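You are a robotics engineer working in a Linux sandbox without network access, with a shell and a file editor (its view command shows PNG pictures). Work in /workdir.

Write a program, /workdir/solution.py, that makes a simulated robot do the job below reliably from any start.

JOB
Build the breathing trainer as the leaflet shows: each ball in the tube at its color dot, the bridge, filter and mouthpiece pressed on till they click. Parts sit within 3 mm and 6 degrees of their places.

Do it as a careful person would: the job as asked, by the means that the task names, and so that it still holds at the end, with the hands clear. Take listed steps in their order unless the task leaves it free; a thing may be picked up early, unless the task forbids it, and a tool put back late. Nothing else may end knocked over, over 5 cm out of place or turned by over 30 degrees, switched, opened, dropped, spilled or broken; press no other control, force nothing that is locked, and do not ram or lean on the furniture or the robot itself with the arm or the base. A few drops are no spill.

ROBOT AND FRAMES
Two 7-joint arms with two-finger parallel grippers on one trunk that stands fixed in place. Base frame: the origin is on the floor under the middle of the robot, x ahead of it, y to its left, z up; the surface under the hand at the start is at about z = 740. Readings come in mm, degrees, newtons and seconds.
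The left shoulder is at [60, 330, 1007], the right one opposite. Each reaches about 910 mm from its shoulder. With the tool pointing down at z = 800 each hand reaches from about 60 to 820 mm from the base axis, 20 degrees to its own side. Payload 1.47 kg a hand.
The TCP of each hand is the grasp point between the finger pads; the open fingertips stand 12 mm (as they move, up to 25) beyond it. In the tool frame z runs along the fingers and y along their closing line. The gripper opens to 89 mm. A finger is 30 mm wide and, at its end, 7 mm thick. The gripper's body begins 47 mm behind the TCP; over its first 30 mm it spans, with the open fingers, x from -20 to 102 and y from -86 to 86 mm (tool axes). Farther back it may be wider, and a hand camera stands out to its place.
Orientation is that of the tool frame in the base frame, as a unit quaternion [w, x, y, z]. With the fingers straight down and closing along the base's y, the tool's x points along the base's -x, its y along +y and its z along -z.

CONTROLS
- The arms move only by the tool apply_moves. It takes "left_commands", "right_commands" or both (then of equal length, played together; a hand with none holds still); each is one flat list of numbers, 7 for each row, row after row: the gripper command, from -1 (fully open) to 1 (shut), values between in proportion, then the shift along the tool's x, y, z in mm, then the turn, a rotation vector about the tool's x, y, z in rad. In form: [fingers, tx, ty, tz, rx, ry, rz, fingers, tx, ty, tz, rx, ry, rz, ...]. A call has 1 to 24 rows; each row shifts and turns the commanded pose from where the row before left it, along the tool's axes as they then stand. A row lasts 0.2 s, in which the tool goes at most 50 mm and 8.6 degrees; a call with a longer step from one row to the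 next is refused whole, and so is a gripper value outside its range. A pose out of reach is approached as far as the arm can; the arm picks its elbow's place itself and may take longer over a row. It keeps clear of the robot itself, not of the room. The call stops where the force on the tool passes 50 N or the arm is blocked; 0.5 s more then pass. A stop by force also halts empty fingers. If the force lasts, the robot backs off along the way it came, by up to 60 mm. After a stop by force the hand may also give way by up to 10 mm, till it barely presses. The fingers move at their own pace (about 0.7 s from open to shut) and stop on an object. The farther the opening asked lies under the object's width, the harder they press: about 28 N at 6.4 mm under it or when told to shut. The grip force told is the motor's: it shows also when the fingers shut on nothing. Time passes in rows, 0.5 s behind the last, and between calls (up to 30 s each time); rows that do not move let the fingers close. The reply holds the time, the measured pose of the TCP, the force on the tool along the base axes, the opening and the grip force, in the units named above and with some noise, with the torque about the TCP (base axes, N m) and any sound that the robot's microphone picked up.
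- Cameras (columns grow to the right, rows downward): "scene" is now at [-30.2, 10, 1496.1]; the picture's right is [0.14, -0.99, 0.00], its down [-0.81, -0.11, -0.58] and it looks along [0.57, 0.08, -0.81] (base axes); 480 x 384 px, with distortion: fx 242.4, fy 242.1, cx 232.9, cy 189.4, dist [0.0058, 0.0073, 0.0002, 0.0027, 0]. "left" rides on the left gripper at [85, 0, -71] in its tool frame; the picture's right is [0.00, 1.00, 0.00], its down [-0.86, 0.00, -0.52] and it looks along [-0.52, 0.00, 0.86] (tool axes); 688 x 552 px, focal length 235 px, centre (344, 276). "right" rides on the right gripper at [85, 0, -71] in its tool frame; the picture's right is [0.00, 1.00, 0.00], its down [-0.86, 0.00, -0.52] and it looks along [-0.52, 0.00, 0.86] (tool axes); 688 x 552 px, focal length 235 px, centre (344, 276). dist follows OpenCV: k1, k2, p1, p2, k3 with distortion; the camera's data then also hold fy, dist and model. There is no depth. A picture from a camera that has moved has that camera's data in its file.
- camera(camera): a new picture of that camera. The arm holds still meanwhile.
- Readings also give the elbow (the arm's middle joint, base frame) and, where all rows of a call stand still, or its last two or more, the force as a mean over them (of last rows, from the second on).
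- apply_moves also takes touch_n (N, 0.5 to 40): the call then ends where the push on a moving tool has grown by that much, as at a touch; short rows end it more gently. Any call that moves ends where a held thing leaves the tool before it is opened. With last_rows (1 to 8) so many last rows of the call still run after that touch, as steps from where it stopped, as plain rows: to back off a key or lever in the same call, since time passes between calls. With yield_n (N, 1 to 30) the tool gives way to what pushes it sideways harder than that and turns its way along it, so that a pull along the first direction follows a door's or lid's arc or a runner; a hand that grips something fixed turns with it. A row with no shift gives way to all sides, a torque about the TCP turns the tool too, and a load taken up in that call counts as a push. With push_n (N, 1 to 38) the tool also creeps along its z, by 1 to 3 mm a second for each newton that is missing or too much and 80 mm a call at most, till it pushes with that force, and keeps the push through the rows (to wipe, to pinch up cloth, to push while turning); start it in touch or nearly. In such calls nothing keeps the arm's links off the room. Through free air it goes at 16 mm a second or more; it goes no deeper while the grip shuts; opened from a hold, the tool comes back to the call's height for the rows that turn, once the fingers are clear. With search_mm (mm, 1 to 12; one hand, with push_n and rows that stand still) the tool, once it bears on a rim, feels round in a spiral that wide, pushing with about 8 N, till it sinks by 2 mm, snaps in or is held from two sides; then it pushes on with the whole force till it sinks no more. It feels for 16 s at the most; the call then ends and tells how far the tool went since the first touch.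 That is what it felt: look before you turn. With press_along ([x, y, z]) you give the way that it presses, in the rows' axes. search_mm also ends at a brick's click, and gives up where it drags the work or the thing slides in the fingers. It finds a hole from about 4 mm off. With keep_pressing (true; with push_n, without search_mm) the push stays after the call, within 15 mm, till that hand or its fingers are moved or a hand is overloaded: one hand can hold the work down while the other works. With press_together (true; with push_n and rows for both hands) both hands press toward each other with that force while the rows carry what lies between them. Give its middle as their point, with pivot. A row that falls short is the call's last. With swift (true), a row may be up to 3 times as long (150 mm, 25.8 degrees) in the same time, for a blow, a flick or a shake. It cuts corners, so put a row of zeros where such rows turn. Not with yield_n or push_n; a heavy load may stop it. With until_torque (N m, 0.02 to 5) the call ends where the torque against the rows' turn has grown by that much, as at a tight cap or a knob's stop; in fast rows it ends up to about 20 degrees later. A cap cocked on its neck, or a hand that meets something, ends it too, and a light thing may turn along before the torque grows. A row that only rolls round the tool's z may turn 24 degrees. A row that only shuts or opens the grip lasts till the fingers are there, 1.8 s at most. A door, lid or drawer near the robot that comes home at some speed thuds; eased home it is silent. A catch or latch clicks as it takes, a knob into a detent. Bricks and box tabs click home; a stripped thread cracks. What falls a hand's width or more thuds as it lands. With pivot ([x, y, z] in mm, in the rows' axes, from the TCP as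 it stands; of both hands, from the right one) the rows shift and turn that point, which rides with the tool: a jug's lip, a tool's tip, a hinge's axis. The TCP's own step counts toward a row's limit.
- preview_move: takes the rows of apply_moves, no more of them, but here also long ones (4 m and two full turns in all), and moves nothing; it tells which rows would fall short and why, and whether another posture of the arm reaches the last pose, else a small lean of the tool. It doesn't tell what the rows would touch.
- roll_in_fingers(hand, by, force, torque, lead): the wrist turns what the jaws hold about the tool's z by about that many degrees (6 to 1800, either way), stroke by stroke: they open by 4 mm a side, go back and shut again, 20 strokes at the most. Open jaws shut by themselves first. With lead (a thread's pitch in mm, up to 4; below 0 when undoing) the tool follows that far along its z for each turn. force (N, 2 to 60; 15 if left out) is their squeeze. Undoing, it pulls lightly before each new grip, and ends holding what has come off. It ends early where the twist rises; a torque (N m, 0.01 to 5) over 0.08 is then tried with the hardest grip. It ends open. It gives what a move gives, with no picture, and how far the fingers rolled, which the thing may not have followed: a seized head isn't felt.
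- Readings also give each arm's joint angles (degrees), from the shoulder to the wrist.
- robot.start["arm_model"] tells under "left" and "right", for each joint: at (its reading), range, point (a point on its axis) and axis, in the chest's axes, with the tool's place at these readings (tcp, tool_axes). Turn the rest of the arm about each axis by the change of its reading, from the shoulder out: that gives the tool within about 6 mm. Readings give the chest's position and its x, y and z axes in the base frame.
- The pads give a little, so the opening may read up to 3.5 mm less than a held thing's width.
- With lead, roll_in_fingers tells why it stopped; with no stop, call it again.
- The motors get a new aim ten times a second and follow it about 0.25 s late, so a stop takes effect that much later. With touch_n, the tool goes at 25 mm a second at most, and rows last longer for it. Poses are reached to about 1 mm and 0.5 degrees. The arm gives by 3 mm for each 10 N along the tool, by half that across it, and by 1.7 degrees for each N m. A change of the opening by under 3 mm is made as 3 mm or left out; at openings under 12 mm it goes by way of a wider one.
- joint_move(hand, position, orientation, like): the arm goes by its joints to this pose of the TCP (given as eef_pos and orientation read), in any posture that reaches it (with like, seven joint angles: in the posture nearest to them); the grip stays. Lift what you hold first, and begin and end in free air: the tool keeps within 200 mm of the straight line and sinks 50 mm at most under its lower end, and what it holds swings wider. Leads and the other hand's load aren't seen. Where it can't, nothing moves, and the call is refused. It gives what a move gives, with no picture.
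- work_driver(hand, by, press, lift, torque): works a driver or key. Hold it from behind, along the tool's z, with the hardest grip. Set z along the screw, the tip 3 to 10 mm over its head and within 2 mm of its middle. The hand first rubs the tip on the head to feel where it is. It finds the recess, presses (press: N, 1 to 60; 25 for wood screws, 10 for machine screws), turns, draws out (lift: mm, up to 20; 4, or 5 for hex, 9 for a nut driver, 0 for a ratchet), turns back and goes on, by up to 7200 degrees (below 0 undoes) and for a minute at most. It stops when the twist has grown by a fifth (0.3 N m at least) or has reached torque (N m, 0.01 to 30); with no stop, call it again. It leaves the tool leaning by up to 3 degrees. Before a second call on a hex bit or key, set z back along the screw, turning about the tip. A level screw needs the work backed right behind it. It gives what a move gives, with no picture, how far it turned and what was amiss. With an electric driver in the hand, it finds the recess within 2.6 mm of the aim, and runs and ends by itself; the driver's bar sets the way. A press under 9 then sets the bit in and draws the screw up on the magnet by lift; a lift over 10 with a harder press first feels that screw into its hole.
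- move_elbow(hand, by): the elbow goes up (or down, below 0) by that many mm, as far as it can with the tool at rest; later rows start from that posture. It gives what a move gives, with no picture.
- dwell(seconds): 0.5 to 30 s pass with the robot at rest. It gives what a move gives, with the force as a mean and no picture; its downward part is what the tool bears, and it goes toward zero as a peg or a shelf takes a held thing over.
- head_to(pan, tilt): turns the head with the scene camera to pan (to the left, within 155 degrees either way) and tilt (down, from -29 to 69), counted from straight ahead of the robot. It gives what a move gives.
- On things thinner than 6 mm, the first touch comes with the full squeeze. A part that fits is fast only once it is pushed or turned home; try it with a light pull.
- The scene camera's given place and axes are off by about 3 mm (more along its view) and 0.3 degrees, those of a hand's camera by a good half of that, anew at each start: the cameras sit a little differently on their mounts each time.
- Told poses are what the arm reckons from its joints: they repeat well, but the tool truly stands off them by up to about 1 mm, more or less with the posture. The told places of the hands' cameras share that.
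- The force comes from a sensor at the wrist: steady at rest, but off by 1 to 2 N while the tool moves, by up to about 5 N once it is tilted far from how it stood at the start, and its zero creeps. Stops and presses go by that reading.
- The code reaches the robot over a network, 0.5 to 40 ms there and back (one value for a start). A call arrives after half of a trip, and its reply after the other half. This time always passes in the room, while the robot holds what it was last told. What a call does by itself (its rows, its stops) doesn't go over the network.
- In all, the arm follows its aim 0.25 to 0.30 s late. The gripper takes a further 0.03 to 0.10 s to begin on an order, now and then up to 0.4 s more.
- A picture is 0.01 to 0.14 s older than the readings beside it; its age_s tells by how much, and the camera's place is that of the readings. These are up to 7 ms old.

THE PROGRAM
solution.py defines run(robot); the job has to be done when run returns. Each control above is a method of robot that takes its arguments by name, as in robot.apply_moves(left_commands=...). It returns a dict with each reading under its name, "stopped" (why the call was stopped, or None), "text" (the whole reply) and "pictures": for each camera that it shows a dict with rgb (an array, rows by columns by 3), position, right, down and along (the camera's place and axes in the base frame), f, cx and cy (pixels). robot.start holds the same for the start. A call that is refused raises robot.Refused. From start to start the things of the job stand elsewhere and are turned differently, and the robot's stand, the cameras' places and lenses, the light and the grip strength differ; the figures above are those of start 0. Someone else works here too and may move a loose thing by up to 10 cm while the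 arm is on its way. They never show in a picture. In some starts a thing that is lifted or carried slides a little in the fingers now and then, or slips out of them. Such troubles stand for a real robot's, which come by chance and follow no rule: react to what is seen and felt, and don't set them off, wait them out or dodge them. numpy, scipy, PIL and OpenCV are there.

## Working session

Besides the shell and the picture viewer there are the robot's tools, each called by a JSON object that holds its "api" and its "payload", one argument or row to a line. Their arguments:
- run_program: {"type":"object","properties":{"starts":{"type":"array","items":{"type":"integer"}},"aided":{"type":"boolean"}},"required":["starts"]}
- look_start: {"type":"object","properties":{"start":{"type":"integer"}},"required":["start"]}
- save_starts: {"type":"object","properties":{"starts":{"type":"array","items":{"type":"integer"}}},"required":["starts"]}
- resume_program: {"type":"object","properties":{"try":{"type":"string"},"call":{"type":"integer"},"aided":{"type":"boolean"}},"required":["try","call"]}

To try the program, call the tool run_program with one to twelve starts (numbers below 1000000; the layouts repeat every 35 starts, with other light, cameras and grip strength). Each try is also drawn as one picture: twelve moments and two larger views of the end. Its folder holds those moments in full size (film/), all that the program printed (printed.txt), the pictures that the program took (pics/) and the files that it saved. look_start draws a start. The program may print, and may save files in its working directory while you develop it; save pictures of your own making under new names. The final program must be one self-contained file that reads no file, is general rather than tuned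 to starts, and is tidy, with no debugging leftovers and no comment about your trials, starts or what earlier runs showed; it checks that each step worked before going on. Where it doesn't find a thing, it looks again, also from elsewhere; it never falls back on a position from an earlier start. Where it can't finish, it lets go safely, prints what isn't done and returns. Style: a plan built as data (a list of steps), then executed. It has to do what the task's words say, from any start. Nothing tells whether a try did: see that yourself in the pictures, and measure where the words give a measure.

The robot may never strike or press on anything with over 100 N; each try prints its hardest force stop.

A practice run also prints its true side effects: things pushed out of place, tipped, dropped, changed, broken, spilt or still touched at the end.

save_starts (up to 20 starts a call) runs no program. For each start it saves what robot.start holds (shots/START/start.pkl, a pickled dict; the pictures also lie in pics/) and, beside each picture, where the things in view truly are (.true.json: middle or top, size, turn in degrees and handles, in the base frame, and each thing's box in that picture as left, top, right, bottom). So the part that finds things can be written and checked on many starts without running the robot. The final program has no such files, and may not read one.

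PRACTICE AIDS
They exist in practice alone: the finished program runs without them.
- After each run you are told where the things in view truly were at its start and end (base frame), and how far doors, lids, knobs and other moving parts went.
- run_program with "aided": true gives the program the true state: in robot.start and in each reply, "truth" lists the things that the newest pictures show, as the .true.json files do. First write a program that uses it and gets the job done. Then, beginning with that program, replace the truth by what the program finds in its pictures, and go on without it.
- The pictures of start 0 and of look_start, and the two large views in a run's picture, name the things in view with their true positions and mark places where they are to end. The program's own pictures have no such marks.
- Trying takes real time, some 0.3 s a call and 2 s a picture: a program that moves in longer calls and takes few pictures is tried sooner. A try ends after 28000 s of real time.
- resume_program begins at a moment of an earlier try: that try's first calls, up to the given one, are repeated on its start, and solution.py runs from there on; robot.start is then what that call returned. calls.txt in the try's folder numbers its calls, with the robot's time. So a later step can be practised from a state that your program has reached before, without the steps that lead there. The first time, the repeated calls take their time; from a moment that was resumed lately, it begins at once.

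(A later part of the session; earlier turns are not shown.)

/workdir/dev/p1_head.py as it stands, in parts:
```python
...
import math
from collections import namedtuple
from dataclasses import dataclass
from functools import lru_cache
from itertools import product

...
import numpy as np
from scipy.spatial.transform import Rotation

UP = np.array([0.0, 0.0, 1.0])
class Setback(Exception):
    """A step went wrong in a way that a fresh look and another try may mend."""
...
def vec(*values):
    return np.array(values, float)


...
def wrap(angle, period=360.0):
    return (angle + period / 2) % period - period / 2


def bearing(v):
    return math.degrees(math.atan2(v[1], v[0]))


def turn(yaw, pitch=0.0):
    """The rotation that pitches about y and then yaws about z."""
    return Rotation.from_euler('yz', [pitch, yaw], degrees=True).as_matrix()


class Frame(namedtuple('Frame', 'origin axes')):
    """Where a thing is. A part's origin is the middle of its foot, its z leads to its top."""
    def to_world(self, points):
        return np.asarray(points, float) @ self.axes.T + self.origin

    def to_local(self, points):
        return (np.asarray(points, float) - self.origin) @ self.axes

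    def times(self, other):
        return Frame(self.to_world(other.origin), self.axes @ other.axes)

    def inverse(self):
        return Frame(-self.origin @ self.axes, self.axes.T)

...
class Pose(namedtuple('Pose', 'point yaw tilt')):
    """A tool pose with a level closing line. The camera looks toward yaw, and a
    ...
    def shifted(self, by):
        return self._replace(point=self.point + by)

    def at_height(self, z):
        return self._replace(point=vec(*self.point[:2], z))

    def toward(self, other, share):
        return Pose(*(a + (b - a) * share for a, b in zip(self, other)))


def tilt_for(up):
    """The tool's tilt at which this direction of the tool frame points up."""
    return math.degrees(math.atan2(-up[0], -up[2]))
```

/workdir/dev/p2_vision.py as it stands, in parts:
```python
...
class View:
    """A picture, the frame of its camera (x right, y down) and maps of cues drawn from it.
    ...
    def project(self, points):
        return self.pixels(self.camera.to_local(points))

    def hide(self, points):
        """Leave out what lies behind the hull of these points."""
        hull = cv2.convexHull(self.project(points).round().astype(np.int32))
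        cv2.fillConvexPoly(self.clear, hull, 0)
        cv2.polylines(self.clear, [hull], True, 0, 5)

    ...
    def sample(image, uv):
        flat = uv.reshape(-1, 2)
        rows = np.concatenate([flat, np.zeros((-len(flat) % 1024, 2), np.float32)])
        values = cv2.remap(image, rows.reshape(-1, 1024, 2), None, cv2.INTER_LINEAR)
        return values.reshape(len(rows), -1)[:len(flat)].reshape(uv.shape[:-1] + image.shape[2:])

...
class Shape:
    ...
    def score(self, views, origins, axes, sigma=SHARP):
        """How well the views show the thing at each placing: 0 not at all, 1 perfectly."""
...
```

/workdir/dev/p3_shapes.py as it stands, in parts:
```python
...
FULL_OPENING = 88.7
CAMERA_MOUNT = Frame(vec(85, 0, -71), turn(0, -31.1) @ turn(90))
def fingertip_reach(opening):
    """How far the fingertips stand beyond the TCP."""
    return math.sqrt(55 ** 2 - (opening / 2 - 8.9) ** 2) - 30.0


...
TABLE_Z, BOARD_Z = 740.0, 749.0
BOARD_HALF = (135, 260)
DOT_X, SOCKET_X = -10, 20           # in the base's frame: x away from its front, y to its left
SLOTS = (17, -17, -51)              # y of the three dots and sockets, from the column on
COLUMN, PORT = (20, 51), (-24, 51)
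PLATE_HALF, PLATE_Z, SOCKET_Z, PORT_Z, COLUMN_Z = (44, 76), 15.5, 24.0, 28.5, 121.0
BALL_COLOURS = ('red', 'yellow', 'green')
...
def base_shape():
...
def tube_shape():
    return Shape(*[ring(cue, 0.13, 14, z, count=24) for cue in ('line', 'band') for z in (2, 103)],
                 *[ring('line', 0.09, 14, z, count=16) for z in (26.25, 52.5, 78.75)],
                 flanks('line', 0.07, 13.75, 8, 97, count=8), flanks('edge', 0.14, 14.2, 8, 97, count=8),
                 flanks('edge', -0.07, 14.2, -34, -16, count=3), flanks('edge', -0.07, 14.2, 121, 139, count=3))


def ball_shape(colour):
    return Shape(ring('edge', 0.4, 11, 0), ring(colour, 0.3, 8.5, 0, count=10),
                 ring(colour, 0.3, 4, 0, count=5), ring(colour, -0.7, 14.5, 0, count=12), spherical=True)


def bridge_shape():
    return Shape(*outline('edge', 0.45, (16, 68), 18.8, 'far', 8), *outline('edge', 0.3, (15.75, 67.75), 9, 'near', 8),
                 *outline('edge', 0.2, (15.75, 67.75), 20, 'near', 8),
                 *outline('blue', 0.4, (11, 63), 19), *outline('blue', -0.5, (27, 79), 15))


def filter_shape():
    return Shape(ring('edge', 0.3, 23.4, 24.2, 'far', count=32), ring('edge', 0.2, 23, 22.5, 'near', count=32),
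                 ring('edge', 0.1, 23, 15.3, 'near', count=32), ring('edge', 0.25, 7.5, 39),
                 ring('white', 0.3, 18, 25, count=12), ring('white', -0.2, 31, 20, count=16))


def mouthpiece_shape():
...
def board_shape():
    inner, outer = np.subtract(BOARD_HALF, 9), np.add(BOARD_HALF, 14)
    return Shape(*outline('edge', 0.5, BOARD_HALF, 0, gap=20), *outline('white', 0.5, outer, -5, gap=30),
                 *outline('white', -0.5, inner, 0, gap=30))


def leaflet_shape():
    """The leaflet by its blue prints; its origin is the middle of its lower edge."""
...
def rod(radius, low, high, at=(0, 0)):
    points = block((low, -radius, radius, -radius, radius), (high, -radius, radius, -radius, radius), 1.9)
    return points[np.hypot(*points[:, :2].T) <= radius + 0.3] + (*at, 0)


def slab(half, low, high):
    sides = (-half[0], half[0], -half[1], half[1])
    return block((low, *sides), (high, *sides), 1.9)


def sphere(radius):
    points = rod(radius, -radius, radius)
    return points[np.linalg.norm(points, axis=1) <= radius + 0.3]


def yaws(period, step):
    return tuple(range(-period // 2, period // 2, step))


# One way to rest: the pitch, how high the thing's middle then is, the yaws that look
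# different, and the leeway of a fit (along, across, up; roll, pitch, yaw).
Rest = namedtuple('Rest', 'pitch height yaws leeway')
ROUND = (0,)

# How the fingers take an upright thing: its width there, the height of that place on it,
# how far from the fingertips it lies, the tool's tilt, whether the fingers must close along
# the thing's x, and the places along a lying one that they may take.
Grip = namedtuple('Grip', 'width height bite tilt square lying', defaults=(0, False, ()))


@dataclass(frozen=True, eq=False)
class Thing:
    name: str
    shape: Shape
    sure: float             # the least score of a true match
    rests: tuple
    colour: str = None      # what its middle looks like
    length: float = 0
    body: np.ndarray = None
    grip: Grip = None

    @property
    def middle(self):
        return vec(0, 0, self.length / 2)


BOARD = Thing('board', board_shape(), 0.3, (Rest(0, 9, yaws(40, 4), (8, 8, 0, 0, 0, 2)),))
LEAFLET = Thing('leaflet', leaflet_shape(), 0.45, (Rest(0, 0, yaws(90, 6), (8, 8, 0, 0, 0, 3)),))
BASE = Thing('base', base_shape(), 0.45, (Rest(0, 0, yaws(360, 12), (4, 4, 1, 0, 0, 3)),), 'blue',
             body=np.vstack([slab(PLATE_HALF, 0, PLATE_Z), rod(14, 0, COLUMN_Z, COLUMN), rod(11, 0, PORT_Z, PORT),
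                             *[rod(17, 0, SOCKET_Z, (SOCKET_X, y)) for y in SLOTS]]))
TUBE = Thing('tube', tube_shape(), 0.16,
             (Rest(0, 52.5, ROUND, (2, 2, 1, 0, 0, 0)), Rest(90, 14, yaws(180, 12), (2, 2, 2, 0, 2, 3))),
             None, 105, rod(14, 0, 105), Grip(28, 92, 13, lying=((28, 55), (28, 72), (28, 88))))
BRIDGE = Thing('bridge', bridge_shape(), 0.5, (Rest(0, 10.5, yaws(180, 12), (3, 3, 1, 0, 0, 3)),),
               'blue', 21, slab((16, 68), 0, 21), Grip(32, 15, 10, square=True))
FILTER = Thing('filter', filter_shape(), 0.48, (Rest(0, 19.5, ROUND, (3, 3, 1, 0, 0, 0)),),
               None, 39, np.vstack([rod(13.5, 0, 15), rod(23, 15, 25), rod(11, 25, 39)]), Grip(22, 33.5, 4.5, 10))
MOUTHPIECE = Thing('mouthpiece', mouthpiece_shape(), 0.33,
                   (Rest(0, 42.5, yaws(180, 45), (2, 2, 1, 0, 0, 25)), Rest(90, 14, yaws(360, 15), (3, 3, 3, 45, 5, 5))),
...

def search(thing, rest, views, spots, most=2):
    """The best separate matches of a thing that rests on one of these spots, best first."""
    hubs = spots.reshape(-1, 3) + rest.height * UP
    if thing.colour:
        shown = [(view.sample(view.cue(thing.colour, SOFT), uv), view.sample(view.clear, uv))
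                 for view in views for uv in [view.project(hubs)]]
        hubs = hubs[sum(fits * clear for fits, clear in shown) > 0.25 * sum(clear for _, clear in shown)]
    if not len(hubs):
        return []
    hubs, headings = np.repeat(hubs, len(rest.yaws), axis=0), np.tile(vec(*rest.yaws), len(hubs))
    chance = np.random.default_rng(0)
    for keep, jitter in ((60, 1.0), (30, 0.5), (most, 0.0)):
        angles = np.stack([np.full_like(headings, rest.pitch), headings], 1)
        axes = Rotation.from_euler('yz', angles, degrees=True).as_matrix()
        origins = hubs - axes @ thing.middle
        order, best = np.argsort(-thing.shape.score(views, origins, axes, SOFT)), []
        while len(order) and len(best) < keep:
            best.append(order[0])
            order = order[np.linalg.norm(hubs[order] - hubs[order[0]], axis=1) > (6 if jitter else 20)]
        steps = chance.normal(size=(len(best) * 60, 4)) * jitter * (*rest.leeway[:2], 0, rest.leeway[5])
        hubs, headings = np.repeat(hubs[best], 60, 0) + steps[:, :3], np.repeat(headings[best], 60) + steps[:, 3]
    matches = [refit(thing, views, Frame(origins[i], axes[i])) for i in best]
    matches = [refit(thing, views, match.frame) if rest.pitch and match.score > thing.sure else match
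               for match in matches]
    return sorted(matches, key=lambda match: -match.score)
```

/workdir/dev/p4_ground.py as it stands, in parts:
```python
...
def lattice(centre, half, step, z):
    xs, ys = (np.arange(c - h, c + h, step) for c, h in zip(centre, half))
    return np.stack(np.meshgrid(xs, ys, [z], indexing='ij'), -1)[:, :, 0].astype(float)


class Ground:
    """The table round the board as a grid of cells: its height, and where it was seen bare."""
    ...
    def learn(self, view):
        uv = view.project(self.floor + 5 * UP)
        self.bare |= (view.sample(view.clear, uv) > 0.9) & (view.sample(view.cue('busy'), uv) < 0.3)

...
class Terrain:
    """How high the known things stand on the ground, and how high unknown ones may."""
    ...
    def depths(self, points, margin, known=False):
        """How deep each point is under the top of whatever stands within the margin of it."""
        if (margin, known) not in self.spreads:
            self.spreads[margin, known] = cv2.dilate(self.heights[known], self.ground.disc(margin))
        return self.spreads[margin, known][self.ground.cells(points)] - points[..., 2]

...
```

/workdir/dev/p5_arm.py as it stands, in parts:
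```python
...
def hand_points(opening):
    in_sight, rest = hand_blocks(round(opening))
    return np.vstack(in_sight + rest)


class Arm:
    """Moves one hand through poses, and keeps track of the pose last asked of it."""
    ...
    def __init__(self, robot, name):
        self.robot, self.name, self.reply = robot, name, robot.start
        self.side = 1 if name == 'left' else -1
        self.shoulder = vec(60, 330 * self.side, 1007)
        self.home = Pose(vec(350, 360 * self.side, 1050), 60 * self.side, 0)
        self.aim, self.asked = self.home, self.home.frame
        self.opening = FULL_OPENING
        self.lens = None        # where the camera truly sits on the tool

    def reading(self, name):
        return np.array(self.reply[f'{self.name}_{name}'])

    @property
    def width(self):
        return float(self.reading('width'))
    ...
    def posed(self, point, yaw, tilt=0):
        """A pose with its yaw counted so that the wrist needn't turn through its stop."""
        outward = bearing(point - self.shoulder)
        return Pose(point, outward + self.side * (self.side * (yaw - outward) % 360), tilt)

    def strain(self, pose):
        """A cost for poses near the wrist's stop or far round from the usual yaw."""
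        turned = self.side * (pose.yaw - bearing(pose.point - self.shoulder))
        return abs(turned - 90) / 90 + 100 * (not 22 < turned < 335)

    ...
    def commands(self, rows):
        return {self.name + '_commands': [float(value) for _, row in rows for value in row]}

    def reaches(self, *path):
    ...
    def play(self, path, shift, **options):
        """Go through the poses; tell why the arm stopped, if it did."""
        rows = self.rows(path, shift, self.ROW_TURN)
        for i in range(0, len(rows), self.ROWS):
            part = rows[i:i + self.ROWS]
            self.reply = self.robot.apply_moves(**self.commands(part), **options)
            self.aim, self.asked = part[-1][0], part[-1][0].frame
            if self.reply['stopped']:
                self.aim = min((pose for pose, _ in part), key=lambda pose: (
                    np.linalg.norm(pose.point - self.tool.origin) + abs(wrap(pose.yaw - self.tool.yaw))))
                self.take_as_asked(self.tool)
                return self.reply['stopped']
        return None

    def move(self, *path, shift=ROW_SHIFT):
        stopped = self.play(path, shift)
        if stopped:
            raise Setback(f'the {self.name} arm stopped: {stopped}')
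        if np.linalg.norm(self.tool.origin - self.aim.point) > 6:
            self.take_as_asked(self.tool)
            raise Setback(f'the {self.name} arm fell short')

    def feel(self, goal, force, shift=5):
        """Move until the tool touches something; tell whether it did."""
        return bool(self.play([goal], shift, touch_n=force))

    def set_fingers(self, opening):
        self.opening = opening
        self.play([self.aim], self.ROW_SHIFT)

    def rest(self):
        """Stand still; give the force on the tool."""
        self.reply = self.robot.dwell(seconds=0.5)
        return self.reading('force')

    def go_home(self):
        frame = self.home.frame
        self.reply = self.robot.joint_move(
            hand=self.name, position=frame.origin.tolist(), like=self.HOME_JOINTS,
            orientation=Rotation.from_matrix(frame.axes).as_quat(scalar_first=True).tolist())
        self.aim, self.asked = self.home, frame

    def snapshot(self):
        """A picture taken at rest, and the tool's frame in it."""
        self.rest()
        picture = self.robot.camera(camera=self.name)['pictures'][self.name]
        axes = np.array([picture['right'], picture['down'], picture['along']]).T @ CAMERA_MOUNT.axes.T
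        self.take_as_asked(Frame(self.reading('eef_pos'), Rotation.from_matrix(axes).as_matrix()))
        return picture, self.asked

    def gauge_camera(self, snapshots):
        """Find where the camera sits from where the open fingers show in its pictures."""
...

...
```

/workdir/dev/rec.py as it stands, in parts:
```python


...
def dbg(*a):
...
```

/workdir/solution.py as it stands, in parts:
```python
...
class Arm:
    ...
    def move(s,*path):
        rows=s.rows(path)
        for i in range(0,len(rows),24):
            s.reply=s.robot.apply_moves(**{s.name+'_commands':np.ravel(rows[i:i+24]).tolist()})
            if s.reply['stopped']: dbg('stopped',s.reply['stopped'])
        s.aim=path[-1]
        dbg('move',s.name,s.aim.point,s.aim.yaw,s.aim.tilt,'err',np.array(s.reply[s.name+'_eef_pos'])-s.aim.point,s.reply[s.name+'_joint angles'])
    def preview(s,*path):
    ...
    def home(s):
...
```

```bash
cd /workdir; python - <<'E'
import re
p='/workdir/dev/p3_shapes.py'; s=open(p).read()
s=s[:s.index("# One way to rest:")]+'''# One way to rest: the pitch, how high the thing's middle then is, the yaws that look
# different, the leeway of a fit (along, across, up; roll, pitch, yaw), the least true score.
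Rest = namedtuple('Rest', 'pitch height yaws leeway sure')
ROUND = (0,)

# How the fingers take an upright thing: its width there, the height of that place on it, how
# far from the fingertips it lies, the tool's tilt, and whether they must close along the
# thing's x. A lying one they take at one of the places (width, distance from its foot).
Grip = namedtuple('Grip', 'width height bite tilt square lying', defaults=(0, False, ()))


@dataclass(frozen=True, eq=False)
class Thing:
    name: str
    shape: Shape
    rests: tuple
    colour: str = None      # what its middle looks like
    length: float = 0
    body: np.ndarray = None
    grip: Grip = None

    @property
    def middle(self):
        return vec(0, 0, self.length / 2)

    def rest_at(self, frame):
        return min(self.rests, key=lambda rest: abs(rest.pitch - frame.lean))

    def shown_by(self, match):
        return match.score > self.rest_at(match.frame).sure


BOARD = Thing('board', board_shape(), (Rest(0, 9, yaws(40, 4), (8, 8, 0, 0, 0, 2), 0.3),))
LEAFLET = Thing('leaflet', leaflet_shape(), (Rest(0, 0, yaws(90, 6), (8, 8, 0, 0, 0, 3), 0.45),))
BASE = Thing('base', base_shape(), (Rest(0, 0, yaws(360, 12), (3, 3, 1, 0, 0, 2), 0.45),), 'blue',
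             body=np.vstack([slab(PLATE_HALF, 0, PLATE_Z), rod(14, 0, COLUMN_Z, COLUMN), rod(11, 0, PORT_Z, PORT),
                             *[rod(17, 0, SOCKET_Z, (SOCKET_X, y)) for y in SLOTS]]))
TUBE = Thing('tube', tube_shape(), (Rest(0, 52.5, ROUND, (2, 2, 1, 0, 0, 0), 0.16),
                                    Rest(90, 14, yaws(180, 12), (2, 2, 2, 0, 2, 3), 0.2)),
             None, 105, rod(14, 0, 105), Grip(28, 92, 13, lying=((28, 55), (28, 72), (28, 88))))
BRIDGE = Thing('bridge', bridge_shape(), (Rest(0, 10.5, yaws(180, 12), (3, 3, 1, 0, 0, 3), 0.5),),
               'blue', 21, slab((16, 68), 0, 21), Grip(32, 15, 10, square=True))
FILTER = Thing('filter', filter_shape(), (Rest(0, 19.5, ROUND, (3, 3, 1, 0, 0, 0), 0.45),), None, 39,
               np.vstack([rod(13.5, 0, 15), rod(23, 15, 25), rod(11, 25, 39)]), Grip(22, 33.5, 4.5, 10))
MOUTHPIECE = Thing('mouthpiece', mouthpiece_shape(), (Rest(0, 42.5, yaws(180, 45), (2, 2, 1, 0, 0, 25), 0.35),
                                                      Rest(90, 14, yaws(360, 15), (3, 3, 3, 45, 5, 5), 0.38)),
                   'teal', 85, np.vstack([rod(13.5, 0, 17), rod(12, 17, 85)]),
                   Grip(16, 72, 12, square=True, lying=((24, 37),)))
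BALLS = {colour: Thing(f'{colour} ball', ball_shape(colour), (Rest(0, 11, ROUND, (3, 3, 2, 0, 0, 0), 0.52),),
                       colour, 0, sphere(11), Grip(22, 0, 5.5))
         for colour in BALL_COLOURS}


def refit(thing, views, frame, scale=1.0):
    """Fit a resting thing anew, near where it was."""
    rest = thing.rest_at(frame)
    heading = bearing(frame.axes[:, 2]) if rest.pitch else frame.yaw
    return fit(thing.shape, views, frame, vec(*rest.leeway) * scale, turn(heading), thing.middle)


'''+s[s.index("def search("):].replace("if rest.pitch and match.score > thing.sure else","if rest.pitch and thing.shown_by(match) else")
open(p,'w').write(s)
p='/workdir/dev/p5_arm.py'; s=open(p).read()
s=s.replace("""        self.lens = None        # where the camera truly sits on the tool
""","""        self.lens = None        # where the camera truly sits on the tool
        self.sounds = ''

    def call(self, control, **arguments):
        self.reply = control(**arguments)
        self.sounds += ' '.join(line for line in self.reply['text'].splitlines() if line.startswith('heard'))
""")
s=s.replace("self.reply = self.robot.apply_moves(**self.commands(part), **options)","self.call(self.robot.apply_moves, **self.commands(part), **options)")
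s=s.replace("self.reply = self.robot.dwell(seconds=0.5)","self.call(self.robot.dwell, seconds=0.5)")
s=s.replace("""        self.reply = self.robot.joint_move(
            hand=self.name, position=frame.origin.tolist(), like=self.HOME_JOINTS,
            orientation=""","""        self.call(self.robot.joint_move, hand=self.name, position=frame.origin.tolist(), like=self.HOME_JOINTS,
                  orientation=""")
open(p,'w').write(s)
E
cat > dev/p6_plan.py <<'E'


# ------------------------------------------------------------------ grasps

Grasp = namedtuple('Grasp', 'cost pose opening width held contact')


def upright_holds(thing, frame):
    """Ways to hold a standing thing: (cost, frame, width, place on it, yaw, tilt, place on the pads)."""
    grip = thing.grip
    headings = (frame.yaw + 90, frame.yaw - 90) if grip.square else range(0, 360, 15)
    for yaw, shift in product(headings, (0,) if grip.tilt else (0, 4, -4, 8, -8)):
        yield abs(shift) * 0.7, frame, grip.width, grip.height, yaw, grip.tilt, (shift, grip.bite)


def lying_holds(thing, frame):
    """Ways to hold a lying thing such that a quarter turn of the hand stands it up."""
    ends = [frame]
    if thing is TUBE:
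        ends.append(frame.times(Frame(vec(0, 0, thing.length), turn(0, 180))))
    for end, (width, along), slant, side, bite in product(
            ends, thing.grip.lying, (55, 45, 35, 25, 12, 0), (1, -1), (11, 8.5)):
        sine, cosine = math.sin(math.radians(slant)), math.cos(math.radians(slant))
        shift = max(0, 15 - bite / (2 * sine)) if slant else 0
        yield (abs(slant - 38) / 10 + 11 - bite, end, width, along, bearing(-side * end.axes[:, 2]),
               side * slant, (side * shift, (bite - (15 - shift) * sine) / cosine))


def upright_pose(held, foot, yaw):
    """The tool pose with this yaw that stands a held thing upright with its foot there."""
    pose = Pose(np.zeros(3), yaw, tilt_for(held.axes[:, 2]))
    return pose.shifted(foot - pose.frame.to_world(held.origin))


def grasps(arm, thing, frame, terrain):
    """The grasps that keep the hand off all known things, best first."""
    lying, found = thing.rest_at(frame).pitch > 0, []
    for cost, end, width, along, yaw, tilt, (shift, bite) in (lying_holds if lying else upright_holds)(thing, frame):
        contact = vec(shift, 0, fingertip_reach(width) - bite)
        point = end.to_world(along * UP) - Pose(np.zeros(3), yaw, tilt).frame.to_world(contact)
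        pose = arm.posed(point, yaw, tilt)
        held = pose.frame.inverse().times(end)
        if lying and upright_pose(held, np.zeros(3), 0).frame.to_world(hand_points(width))[:, 2].min() < 14:
            continue
        for gap, toll in ((8, 0), (4, 2.5)):
            points = np.vstack([hand_points(width + 2 * gap), hand_points(width)])
            risk = terrain.risk(pose.frame.to_world(points))
            found.append(Grasp(cost + toll + risk + arm.strain(pose), pose, width + 2 * gap, width, held, contact))
    return sorted((grasp for grasp in found if grasp.cost < 100), key=lambda grasp: grasp.cost)


# ------------------------------------------------------------------ the plan

# seat: where the part's origin belongs, in the base's frame; entry: its height where it first
# meets what takes it; stances: tool yaws to choose from, each with the offset from which the
# hand's camera sees both the part and the base; action: the method of Job that brings it home.
Step = namedtuple('Step', 'name thing seat entry stances action')


def make_plan(dot_colours):
    """The leaflet's steps, in its order."""
    slots = list(zip(SLOTS, dot_colours))
    return [
        *[Step(f'tube at the {colour} dot', TUBE, (SOCKET_X, y, PLATE_Z), SOCKET_Z,
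               [(90, (35, 0))], 'set_in') for y, colour in slots],
        *[Step(f'{colour} ball in its tube', BALLS[colour], (SOCKET_X, y, PLATE_Z + 11), 131,
               [(yaw, (-35, 0)) for yaw in (0, 30, -30)], 'drop_in') for y, colour in slots],
        Step('bridge on the tubes', BRIDGE, (SOCKET_X, 0, 113.5), COLUMN_Z,
             [(90, (0, 70)), (-90, (0, -70))], 'press_on'),
        Step('filter on the port', FILTER, (*PORT, 16), PORT_Z,
             [(yaw, (-20, 20)) for yaw in (0, 15, -15)], 'press_on'),
        Step('mouthpiece on the filter', MOUTHPIECE, (*PORT, 41.5), 55,
             [(90, (-35, 0)), (-90, (-35, 0))], 'press_on'),
    ]
E
cat > dev/p7_job.py <<'E'


# ------------------------------------------------------------------ doing it

Load = namedtuple('Load', 'thing held contact width')


class Job:
    TRIES = 5
    # Rounds of places to look from: ahead of the board's middle, out to the hand's side, yaw.
    LOOKOUTS = (((-60, 110, 35), (0, 260, 35)),
                ((110, 120, 50), (90, 330, 70)),
                ((-120, 300, 80), (-110, 40, 30)))
    LOOKOUT_Z = 1000
    STIFF_ALONG, STIFF_ACROSS = 3.3, 6.7     # of the arm, in N/mm
    HARDEST_PRESS = 43

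    def __init__(self, robot):
        self.robot = robot
        self.arms = [Arm(robot, 'left'), Arm(robot, 'right')]
        self.arm = self.arms[0]
        self.board = self.leaflet = self.base = self.ground = self.load = None
        self.plan, self.done = make_plan(BALL_COLOURS), []
        self.loose, self.views = [], []      # (thing, frame) of the parts about; the views that showed them

    # ---- knowing the table

    def overview(self):
        """Find the base, the board and the leaflet with the head's camera."""
        for pan in (None, 0, 25, -25):
            if pan is not None:
                self.robot.head_to(pan=pan, tilt=55)
            picture = self.robot.camera(camera='scene')['pictures']['scene']
            views = [View(picture, picture['position'])]
            for base in search(BASE, BASE.rests[0], views, lattice((520, 0), (330, 420), 7, BOARD_Z), 3):
                board = search(BOARD, BOARD.rests[0], views, lattice(base.frame.origin, (130, 130), 10, TABLE_Z), 1)[0]
                dbg('overview', base.frame.origin, base.score, board.frame.origin, board.score)
                if BOARD.shown_by(board) and base.score > 0.25:
                    spots = lattice(board.frame.origin + (250, 0, 0), (170, 300), 12, TABLE_Z)
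                    leaflet = search(LEAFLET, LEAFLET.rests[0], views, spots, 1)[0]
                    self.base, self.board = base.frame, board.frame
                    self.leaflet = leaflet.frame if LEAFLET.shown_by(leaflet) else None
                    self.ground = Ground(self.board, self.leaflet)
                    return
        raise Setback('the kit is not to be seen')

    def look_round(self, lookouts):
        views = []
        for arm in sorted(self.arms, key=lambda arm: arm is not self.arm):
            self.use(arm)
            arm.set_fingers(FULL_OPENING)
            snapshots = []
            for ahead, aside, yaw in lookouts:
                point = vec(*self.board.origin[:2] + (ahead, arm.side * aside), self.LOOKOUT_Z)
                pose = arm.posed(point, arm.side * yaw)
                if arm.reaches(pose):
                    self.travel(pose, self.LOOKOUT_Z)
                    snapshots.append(arm.snapshot())
            if snapshots and arm.lens is None:
                arm.gauge_camera(snapshots)
                dbg('lens', arm.name, arm.lens - CAMERA_MOUNT.origin)
            views += [arm.view(snapshot) for snapshot in snapshots]
        return views

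    def survey(self, wanted=None):
        """Look over the table, from more and more places, until the wanted part shows."""
        before, self.views = self.loose, []
        self.overview_again()
        for lookouts in self.LOOKOUTS:
            self.views += self.look_round(lookouts)
            self.board = refit(BOARD, self.views, self.board, 0.4).frame
            self.ground = Ground(self.board, self.leaflet)
            for view in self.views:
                self.ground.learn(view)
            self.find_base(self.views)
            self.loose = before = self.find_parts(before)
            dbg('survey', self.base.origin, self.base.yaw, [(t.name, np.round(f.to_world(t.middle)).tolist(), round(f.lean)) for t, f in self.loose])
            if wanted is None or any(thing is wanted for thing, _ in self.loose):
                return
        raise Setback(f'the {wanted.name} is not to be seen')

    def overview_again(self):
        if self.ground is None:
            for arm in self.arms:
                arm.go_home()
            self.overview()

    def find_base(self, views):
        match = refit(BASE, views, self.base)
        if match.score < 0.55:
            spots = lattice(self.base.origin, (130, 130), 6, BOARD_Z)
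            match = max([match] + search(BASE, BASE.rests[0], views, spots), key=lambda match: match.score)
        dbg('base', match.frame.origin, match.frame.yaw, match.score)
        if not BASE.shown_by(match):
            raise Setback('the base is not to be seen')
        self.base = match.frame

    def find_parts(self, before):
        """The loose parts: where they were before if they still show there, else wherever they do."""
        wanted = Counter(step.thing for step in self.plan if step not in self.done)
        bodies = [self.base.to_world(BASE.body[::20])] + [body[::20] for body in self.fitted_bodies()]
        found = []

        def accept(thing, matches):
            for match in sorted(matches, key=lambda match: -match.score):
                body = match.frame.to_world(thing.body[::20])
                shared = (cKDTree(np.vstack(bodies)).query(body)[0] < 5).mean()
                if wanted[thing] and thing.shown_by(match) and shared < 0.3:
                    dbg('  found', thing.name, match.frame.to_world(thing.middle), match.frame.lean, match.score)
                    wanted[thing] -= 1
                    bodies.append(body)
                    found.append((thing, match.frame))

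        for thing, frame in before:
            accept(thing, [match for match in [refit(thing, self.views, frame)]
                           if match.score > 1.25 * thing.rest_at(frame).sure])
        for thing in sorted(wanted, key=lambda thing: thing is TUBE):
            matches = []
            for rest in thing.rests if wanted[thing] else ():
                spots = self.ground.spots(3 if len(rest.yaws) > 4 else 2)
                matches += search(thing, rest, self.views, spots, wanted[thing] + 1 + len(self.done) * (thing is TUBE))
            accept(thing, matches)
        return found

    def dot_colours(self):
        dots = self.base.to_world([(DOT_X, y, PLATE_Z) for y in SLOTS])
        fits = {colour: sum(view.sample(view.cue(colour), view.project(dots))
                            * view.sample(view.clear, view.project(dots)) for view in self.views)
                for colour in BALL_COLOURS}
        return max(permutations(BALL_COLOURS), key=lambda order: sum(fits[c][i] for i, c in enumerate(order)))

    def seat(self, step):
        return self.base.times(Frame(vec(*step.seat), np.eye(3)))

    def fitted_bodies(self):
        return [self.seat(step).to_world(step.thing.body) for step in self.done]

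    def terrain(self, spared=None):
        bodies = [self.base.to_world(BASE.body), *self.fitted_bodies()]
        return Terrain(self.ground, bodies + [frame.to_world(thing.body) for thing, frame in self.loose], spared)

    def look(self):
        view = self.arm.look()
        self.ground.learn(view)
        return view

    # ---- getting about

    def clear_height(self, poses):
        """The height of the TCP at which hand and load pass over everything near these poses."""
        points, terrain = hand_points(max(self.arm.opening, self.arm.width)), self.terrain()
        if self.load:
            points = np.vstack([points, self.load.held.to_world(self.load.thing.body[::9])])
        return 18 + max(terrain.depths(pose.at_height(0).frame.to_world(points), 14).max() for pose in poses)

    def route(self, goal, least=0):
        """Up, and across to over the goal."""
        start = self.arm.aim
        count = 2 + int(np.linalg.norm(goal.point - start.point) / 14
                        + math.hypot(goal.yaw - start.yaw, goal.tilt - start.tilt) / 7)
        height = max(least, self.clear_height([start.toward(goal, share) for share in np.linspace(0, 1, count)]))
        rise = [start.at_height(height)] if height > start.point[2] + 1 else []
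        return rise + [goal.at_height(max(height, goal.point[2]))]

    def travel(self, goal, least=0):
        """Go to the goal, or to as near above it as is clear all round."""
        end = goal.at_height(max(goal.point[2], self.clear_height([goal])))
        route = self.route(end, least)
        self.arm.move(*route, *[end] * (route[-1].point[2] > end.point[2] + 1))
        dbg('travel', self.arm.name, end.point, end.yaw, end.tilt, 'over', route[-1].point[2], self.arm.reading('joint angles'))

    def descend(self, goal):
        """Go straight down to the goal, ready to stop at a touch."""
        above = goal.at_height(self.arm.aim.point[2])
        if np.linalg.norm(above.point - self.arm.aim.point) + abs(above.yaw - self.arm.aim.yaw) > 1:
            self.arm.move(above)
        if self.arm.feel(goal, 5):
            raise Setback('something is in the way: ' + self.arm.reply['stopped'])

    def park(self):
        if self.arm.aim is not self.arm.home:
            self.travel(self.arm.home, 960)
            self.arm.go_home()

    def use(self, arm):
        if arm is not self.arm:
            self.park()
            self.arm = arm

    # ---- taking hold

    def choose_grasp(self, thing, frame, arms):
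        """The best grasp that one of these arms can reach; that arm is then in use."""
        terrain = self.terrain(frame.to_world(thing.body))
        nearest = min(arms, key=lambda arm: arm.side * (self.base.origin[1] - frame.origin[1]))
        options = [(grasp.cost + 8 * (arm is not nearest), arm, grasp)
                   for arm in arms for grasp in grasps(arm, thing, frame, terrain)]
        refused = set()
        for cost, arm, grasp in sorted(options, key=lambda option: option[0]):
            key = arm, round(grasp.pose.yaw), grasp.pose.tilt
            if key not in refused and len(refused) < 14:
                if arm.reaches(grasp.pose.shifted(120 * UP), grasp.pose):
                    dbg('grasp', thing.name, arm.name, 'cost', cost, grasp.pose.point, grasp.pose.yaw, grasp.pose.tilt, grasp.opening, grasp.contact, 'refused', len(refused))
                    self.use(arm)
                    return grasp
                refused.add(key)
        raise Setback(f'no way to take the {thing.name}')

    def pick(self, thing, frame):
        """Look at a part from close by, then take it."""
        self.loose = [part for part in self.loose if part[1] is not frame]
        grasp = self.choose_grasp(thing, frame, self.arms)
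        arm = self.arm
        for _ in range(3):
            self.loose.append((thing, frame))
            arm.opening = 70
            self.travel(grasp.pose.shifted(45 * UP))
            view = self.look()
            match = refit(thing, [view], frame, 1.5)
            shift = np.linalg.norm(match.frame.to_world(thing.middle) - frame.to_world(thing.middle))
            dbg('hover', thing.name, match.frame.to_world(thing.middle), match.frame.yaw, match.frame.lean, 'shift', shift, 'score', match.score)
            if not thing.shown_by(match):
                raise Setback(f'the {thing.name} is not where it was')
            if thing.rest_at(frame).pitch and shift < 8:
                match = refit(thing, [view, view, *self.views], match.frame, 0.5)
                dbg('joint', match.frame.to_world(thing.middle), match.frame.lean, match.score)
            self.loose.pop()
            frame, grasp = match.frame, self.choose_grasp(thing, match.frame, [arm])
            if shift < 8 and abs(grasp.pose.yaw - arm.aim.yaw) < 50:
                break
        self.loose.append((thing, frame))
        arm.opening = grasp.opening
        self.travel(grasp.pose.at_height(arm.aim.point[2]))
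        self.descend(grasp.pose)
        arm.set_fingers(0)
        dbg('closed', arm.width, arm.tool.origin - grasp.pose.point, arm.reading('force'))
        if not -4 < arm.width - grasp.width < 3.5:
            arm.set_fingers(grasp.opening)
            raise Setback(f'the fingers missed the {thing.name}')
        self.loose.pop()
        self.load = Load(thing, grasp.held, grasp.contact, arm.width)
        arm.move(arm.aim.shifted(18 * UP), shift=9)

    def gauge_load(self, view):
        """Measure how the part sits in the fingers now."""
        load, tool = self.load, self.arm.asked
        if self.arm.width < 8:
            raise Setback(f'the {load.thing.name} has slipped out')
        spin = 4 * (load.thing is MOUTHPIECE)
        pitch = 1.2 * bool(load.thing.length)
        near, far = (fit(load.thing.shape, [view], tool.times(load.held), leeway, tool.axes,
                         load.held.to_local(load.contact))
                     for leeway in ((1.5, 0.3, 1, 0.3 * pitch, pitch, spin), (5, 0.3, 6, 0.3 * pitch, 6 * pitch, spin)))
        match = far if far.score > near.score + 0.05 else near
        held = tool.inverse().times(match.frame)
        dbg('in hand', 'foot off', held.origin - load.held.origin, 'turn', Rotation.from_matrix(held.axes @ load.held.axes.T).as_rotvec(degrees=True), 'score', near.score, far.score, 'w', self.arm.width)
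        if match.score < 0.6 * load.thing.rests[0].sure:
            raise Setback(f'the {load.thing.name} does not show in the fingers')
        self.load = load._replace(held=held)
        view.hide(match.frame.to_world(load.thing.body))

    def let_go(self, gap):
        """Open the fingers a little and rise clear."""
        arm = self.arm
        arm.set_fingers(self.load.width + 2 * gap)
        self.load = None
        arm.move(arm.aim.shifted(30 * UP), shift=10)

    def put_down(self):
        """Stand the held part upright on a free spot of the board."""
        arm, terrain, held = self.arm, self.terrain(), self.load.held
        lowest = self.load.thing.body[:, 2].min()
        spots = lattice(self.board.origin, np.subtract(BOARD_HALF, 30), 20, BOARD_Z).reshape(-1, 3)
        options = []
        for spot, yaw in product(spots[terrain.depths(spots, 34) < 1], range(0, 360, 30)):
            pose = upright_pose(held, spot - lowest * UP, yaw)
            pose = arm.posed(*pose)
            wrist = np.linalg.norm(pose.frame.to_world((0, 0, -250)) - arm.shoulder)
            cost = arm.strain(pose) + abs(wrist - 430) / 50 + np.linalg.norm(pose.point - arm.aim.point) / 150
            options.append((cost + 4 * (terrain.depths(spot, 60) > 1), spot, pose))
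        options = [(cost + terrain.risk(pose.frame.to_world(hand_points(60))), spot, pose)
                   for cost, spot, pose in sorted(options, key=lambda option: option[0])[:250]]
        for cost, spot, pose in sorted(options, key=lambda option: option[0])[:60:3]:
            if cost < 100 and arm.reaches(*self.route(pose), pose):
                break
        else:
            raise Setback('no room to put it down')
        dbg('put down', spot, pose.yaw, pose.tilt, cost)
        self.travel(pose.shifted(20 * UP))
        self.gauge_load(self.look())
        pose = upright_pose(self.load.held, spot - lowest * UP, pose.yaw)
        arm.move(pose.at_height(arm.aim.point[2]))
        self.descend(pose.shifted(7 * UP))
        zero = arm.rest()
        touched = arm.feel(pose.shifted(-6 * UP), 3, shift=1.5)
        dbg('down', touched, arm.tool.origin - pose.point, arm.reading('force') - zero)
        self.ease(zero)
        part = self.load.thing, Frame(spot - lowest * UP, turn(arm.aim.frame.times(self.load.held).yaw))
        self.let_go(14)
        self.loose.append(part)
        return part[1]

    # ---- bringing a part home

    def placing(self, step, yaw, height):
        """The tool pose that holds the part over its seat with its origin at this height."""
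        foot = self.base.to_world((*step.seat[:2], height))
        pose = self.arm.posed(*upright_pose(self.load.held, foot, self.base.yaw + yaw))
        if step.thing.grip.square:
            askew = wrap(pose.frame.times(self.load.held).yaw - self.base.yaw, 180)
            pose = upright_pose(self.load.held, foot, pose.yaw - askew)
        return pose

    def line_up(self, step):
        """Carry the part to just over its seat, measuring both from close by; give the yaw."""
        arm = self.arm
        yaw, offset = min(step.stances, key=lambda stance: (
            arm.strain(self.placing(step, stance[0], step.entry)) + abs(stance[0]) / 10))
        for _ in range(3):
            before, slid = self.base, self.load.held
            lookout = self.placing(step, yaw, step.entry + 14).shifted(self.base.axes @ (*offset, 0))
            self.travel(lookout)
            if arm.aim.point[2] > lookout.point[2] + 2:
                self.descend(lookout)
            view = self.look()
            self.gauge_load(view)
            self.hide_fitted(view)
            self.find_base([view])
            if max(np.linalg.norm(self.base.origin - before.origin),
                   np.linalg.norm(self.load.held.origin - slid.origin)) < 7:
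                break
        arm.move(self.placing(step, yaw, step.entry + 14), shift=12)
        return yaw

    def hide_fitted(self, view):
        view.hide(self.base.to_world(rod(14, SOCKET_Z, COLUMN_Z, COLUMN)))
        for step in self.done:
            if step.action == 'press_on':
                view.hide(self.seat(step).to_world(step.thing.body))

    def ease(self, zero):
        """Take the load off the tool."""
        force = self.arm.rest() - zero
        shift = force / (self.STIFF_ACROSS, self.STIFF_ACROSS, self.STIFF_ALONG)
        if force[2] > 3:
            self.arm.play([self.arm.aim.shifted(shift)], 4)

    def thread(self, step, yaw):
        """Lower the part past the rim of what takes it, feeling round the aim if need be."""
        arm = self.arm
        over, seated = (self.placing(step, yaw, height) for height in (step.entry + 3, step.seat[2]))
        self.descend(over)
        zero = arm.rest()
        nudges = [vec(0, 0, 0)] + [turn(angle) @ (radius, 0, 0) for radius, count in ((1.3, 6), (2.6, 10))
                                   for angle in np.arange(count) * 360 / count + yaw]
        for nudge in nudges:
            if nudge.any():
                arm.play([arm.aim.at_height(over.point[2]), over.shifted(nudge)], 5)
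            touched = arm.feel(seated.shifted(nudge - 3 * UP), 3.5, shift=2)
            short = arm.tool.origin[2] - seated.point[2]
            dbg('thread', nudge, touched, 'short', short, 'off', (arm.tool.origin - seated.point)[:2], 'F', arm.reading('force') - zero, arm.sounds)
            if arm.width < 8:
                raise Setback(f'the {step.thing.name} has slipped out')
            if short < (step.entry - step.seat[2]) * 0.5:
                return seated, zero
        raise Setback(f'the {step.thing.name} does not go in')

    def set_in(self, step, yaw):
        self.ease(self.thread(step, yaw)[1])
        self.let_go(6)

    def drop_in(self, step, yaw):
        self.descend(self.placing(step, yaw, step.entry))
        self.arm.rest()
        self.let_go(5)

    def press_on(self, step, yaw):
        arm = self.arm
        arm.sounds = ''
        seated, zero = self.thread(step, yaw)
        force = arm.reading('force') - zero
        while 'snap' not in arm.sounds and force[2] < self.HARDEST_PRESS and arm.tool.origin[2] > seated.point[2] - 6:
            goal = arm.aim.shifted(vec(*0.7 * force[:2] / self.STIFF_ACROSS, -1.5))
            if arm.play([goal] * 3, 5):
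                break
            force = arm.reading('force') - zero
            dbg('press', arm.tool.origin - seated.point, force, arm.sounds)
        clicked = 'snap' in arm.sounds
        self.ease(zero)
        if not clicked:
            raise Setback(f'the {step.thing.name} did not click')
        self.let_go(3.5 if step.thing is MOUTHPIECE else 6)

    def confirm(self, step):
        """See from above that the part sits where it belongs."""
        arm, seat = self.arm, self.seat(step)
        arm.move(arm.aim.at_height(max(self.clear_height([arm.aim]), arm.aim.point[2]) + 15))
        arm.set_fingers(FULL_OPENING)
        view = self.look()
        match = fit(step.thing.shape, [view], seat, (1, 1, 1.5, 0, 0, 3 * step.thing.grip.square), pivot=step.thing.middle)
        off = match.frame.origin - seat.origin
        dbg('confirm', step.name, off, wrap(match.frame.yaw - seat.yaw), match.score, arm.sounds)

    def carry_out(self, step):
        parts = [frame for thing, frame in self.loose if thing is step.thing]
        if not parts:
            self.survey(step.thing)
            parts = [frame for thing, frame in self.loose if thing is step.thing]
        frame = min(parts, key=lambda frame: 5 * frame.lean + np.linalg.norm(frame.origin - self.base.origin))
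        if step.thing.rest_at(frame).pitch:
            self.pick(step.thing, frame)
            frame = self.put_down()
        self.pick(step.thing, frame)
        getattr(self, step.action)(step, self.line_up(step))
        self.done.append(step)
        self.confirm(step)

    def recover(self):
        """Get the hand empty and clear after a setback."""
        arm = self.arm
        if self.load and arm.width < 8:
            self.load = None
        arm.play([arm.aim.shifted(25 * UP)], 10)
        if self.load:
            try:
                self.put_down()
            except Setback:
                self.let_go(8)

    def run(self):
        self.survey()
        self.plan = make_plan(self.dot_colours())
        for step in self.plan:
            for attempt in range(self.TRIES):
                try:
                    if attempt:
                        self.survey(step.thing)
                    self.carry_out(step)
                    break
                except Setback as setback:
                    print(f'{step.name}: {setback}')
                    dbg('SETBACK', setback)
                    self.recover()
            else:
                break
        self.park()
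        for step in self.plan:
            if step not in self.done:
                print('not done:', step.name)


def run(robot):
    Job(robot).run()
E
sed -i 's/from collections import namedtuple/from collections import Counter, namedtuple/; s/from itertools import product/from itertools import permutations, product/; s/from scipy.spatial.transform import Rotation/from scipy.spatial import cKDTree\nfrom scipy.spatial.transform import Rotation/' dev/p1_head.py
cat > dev/build.sh <<'E'
#!/bin/bash
# build.sh [final]
cd /workdir
if [ "$1" = final ]; then cat dev/p[0-9]_*.py | grep -v '^ *dbg(' > solution.py; else cat dev/p[0-9]_*.py dev/rec.py > solution.py; fi
python -c "import ast;ast.parse(open('solution.py').read())" && wc -l solution.py
E
chmod +x dev/build.sh; dev/build.sh; dev/py -c "from lab import *; print(len(hand_points(30)))"
```

```text
1402 solution.py
2938
```

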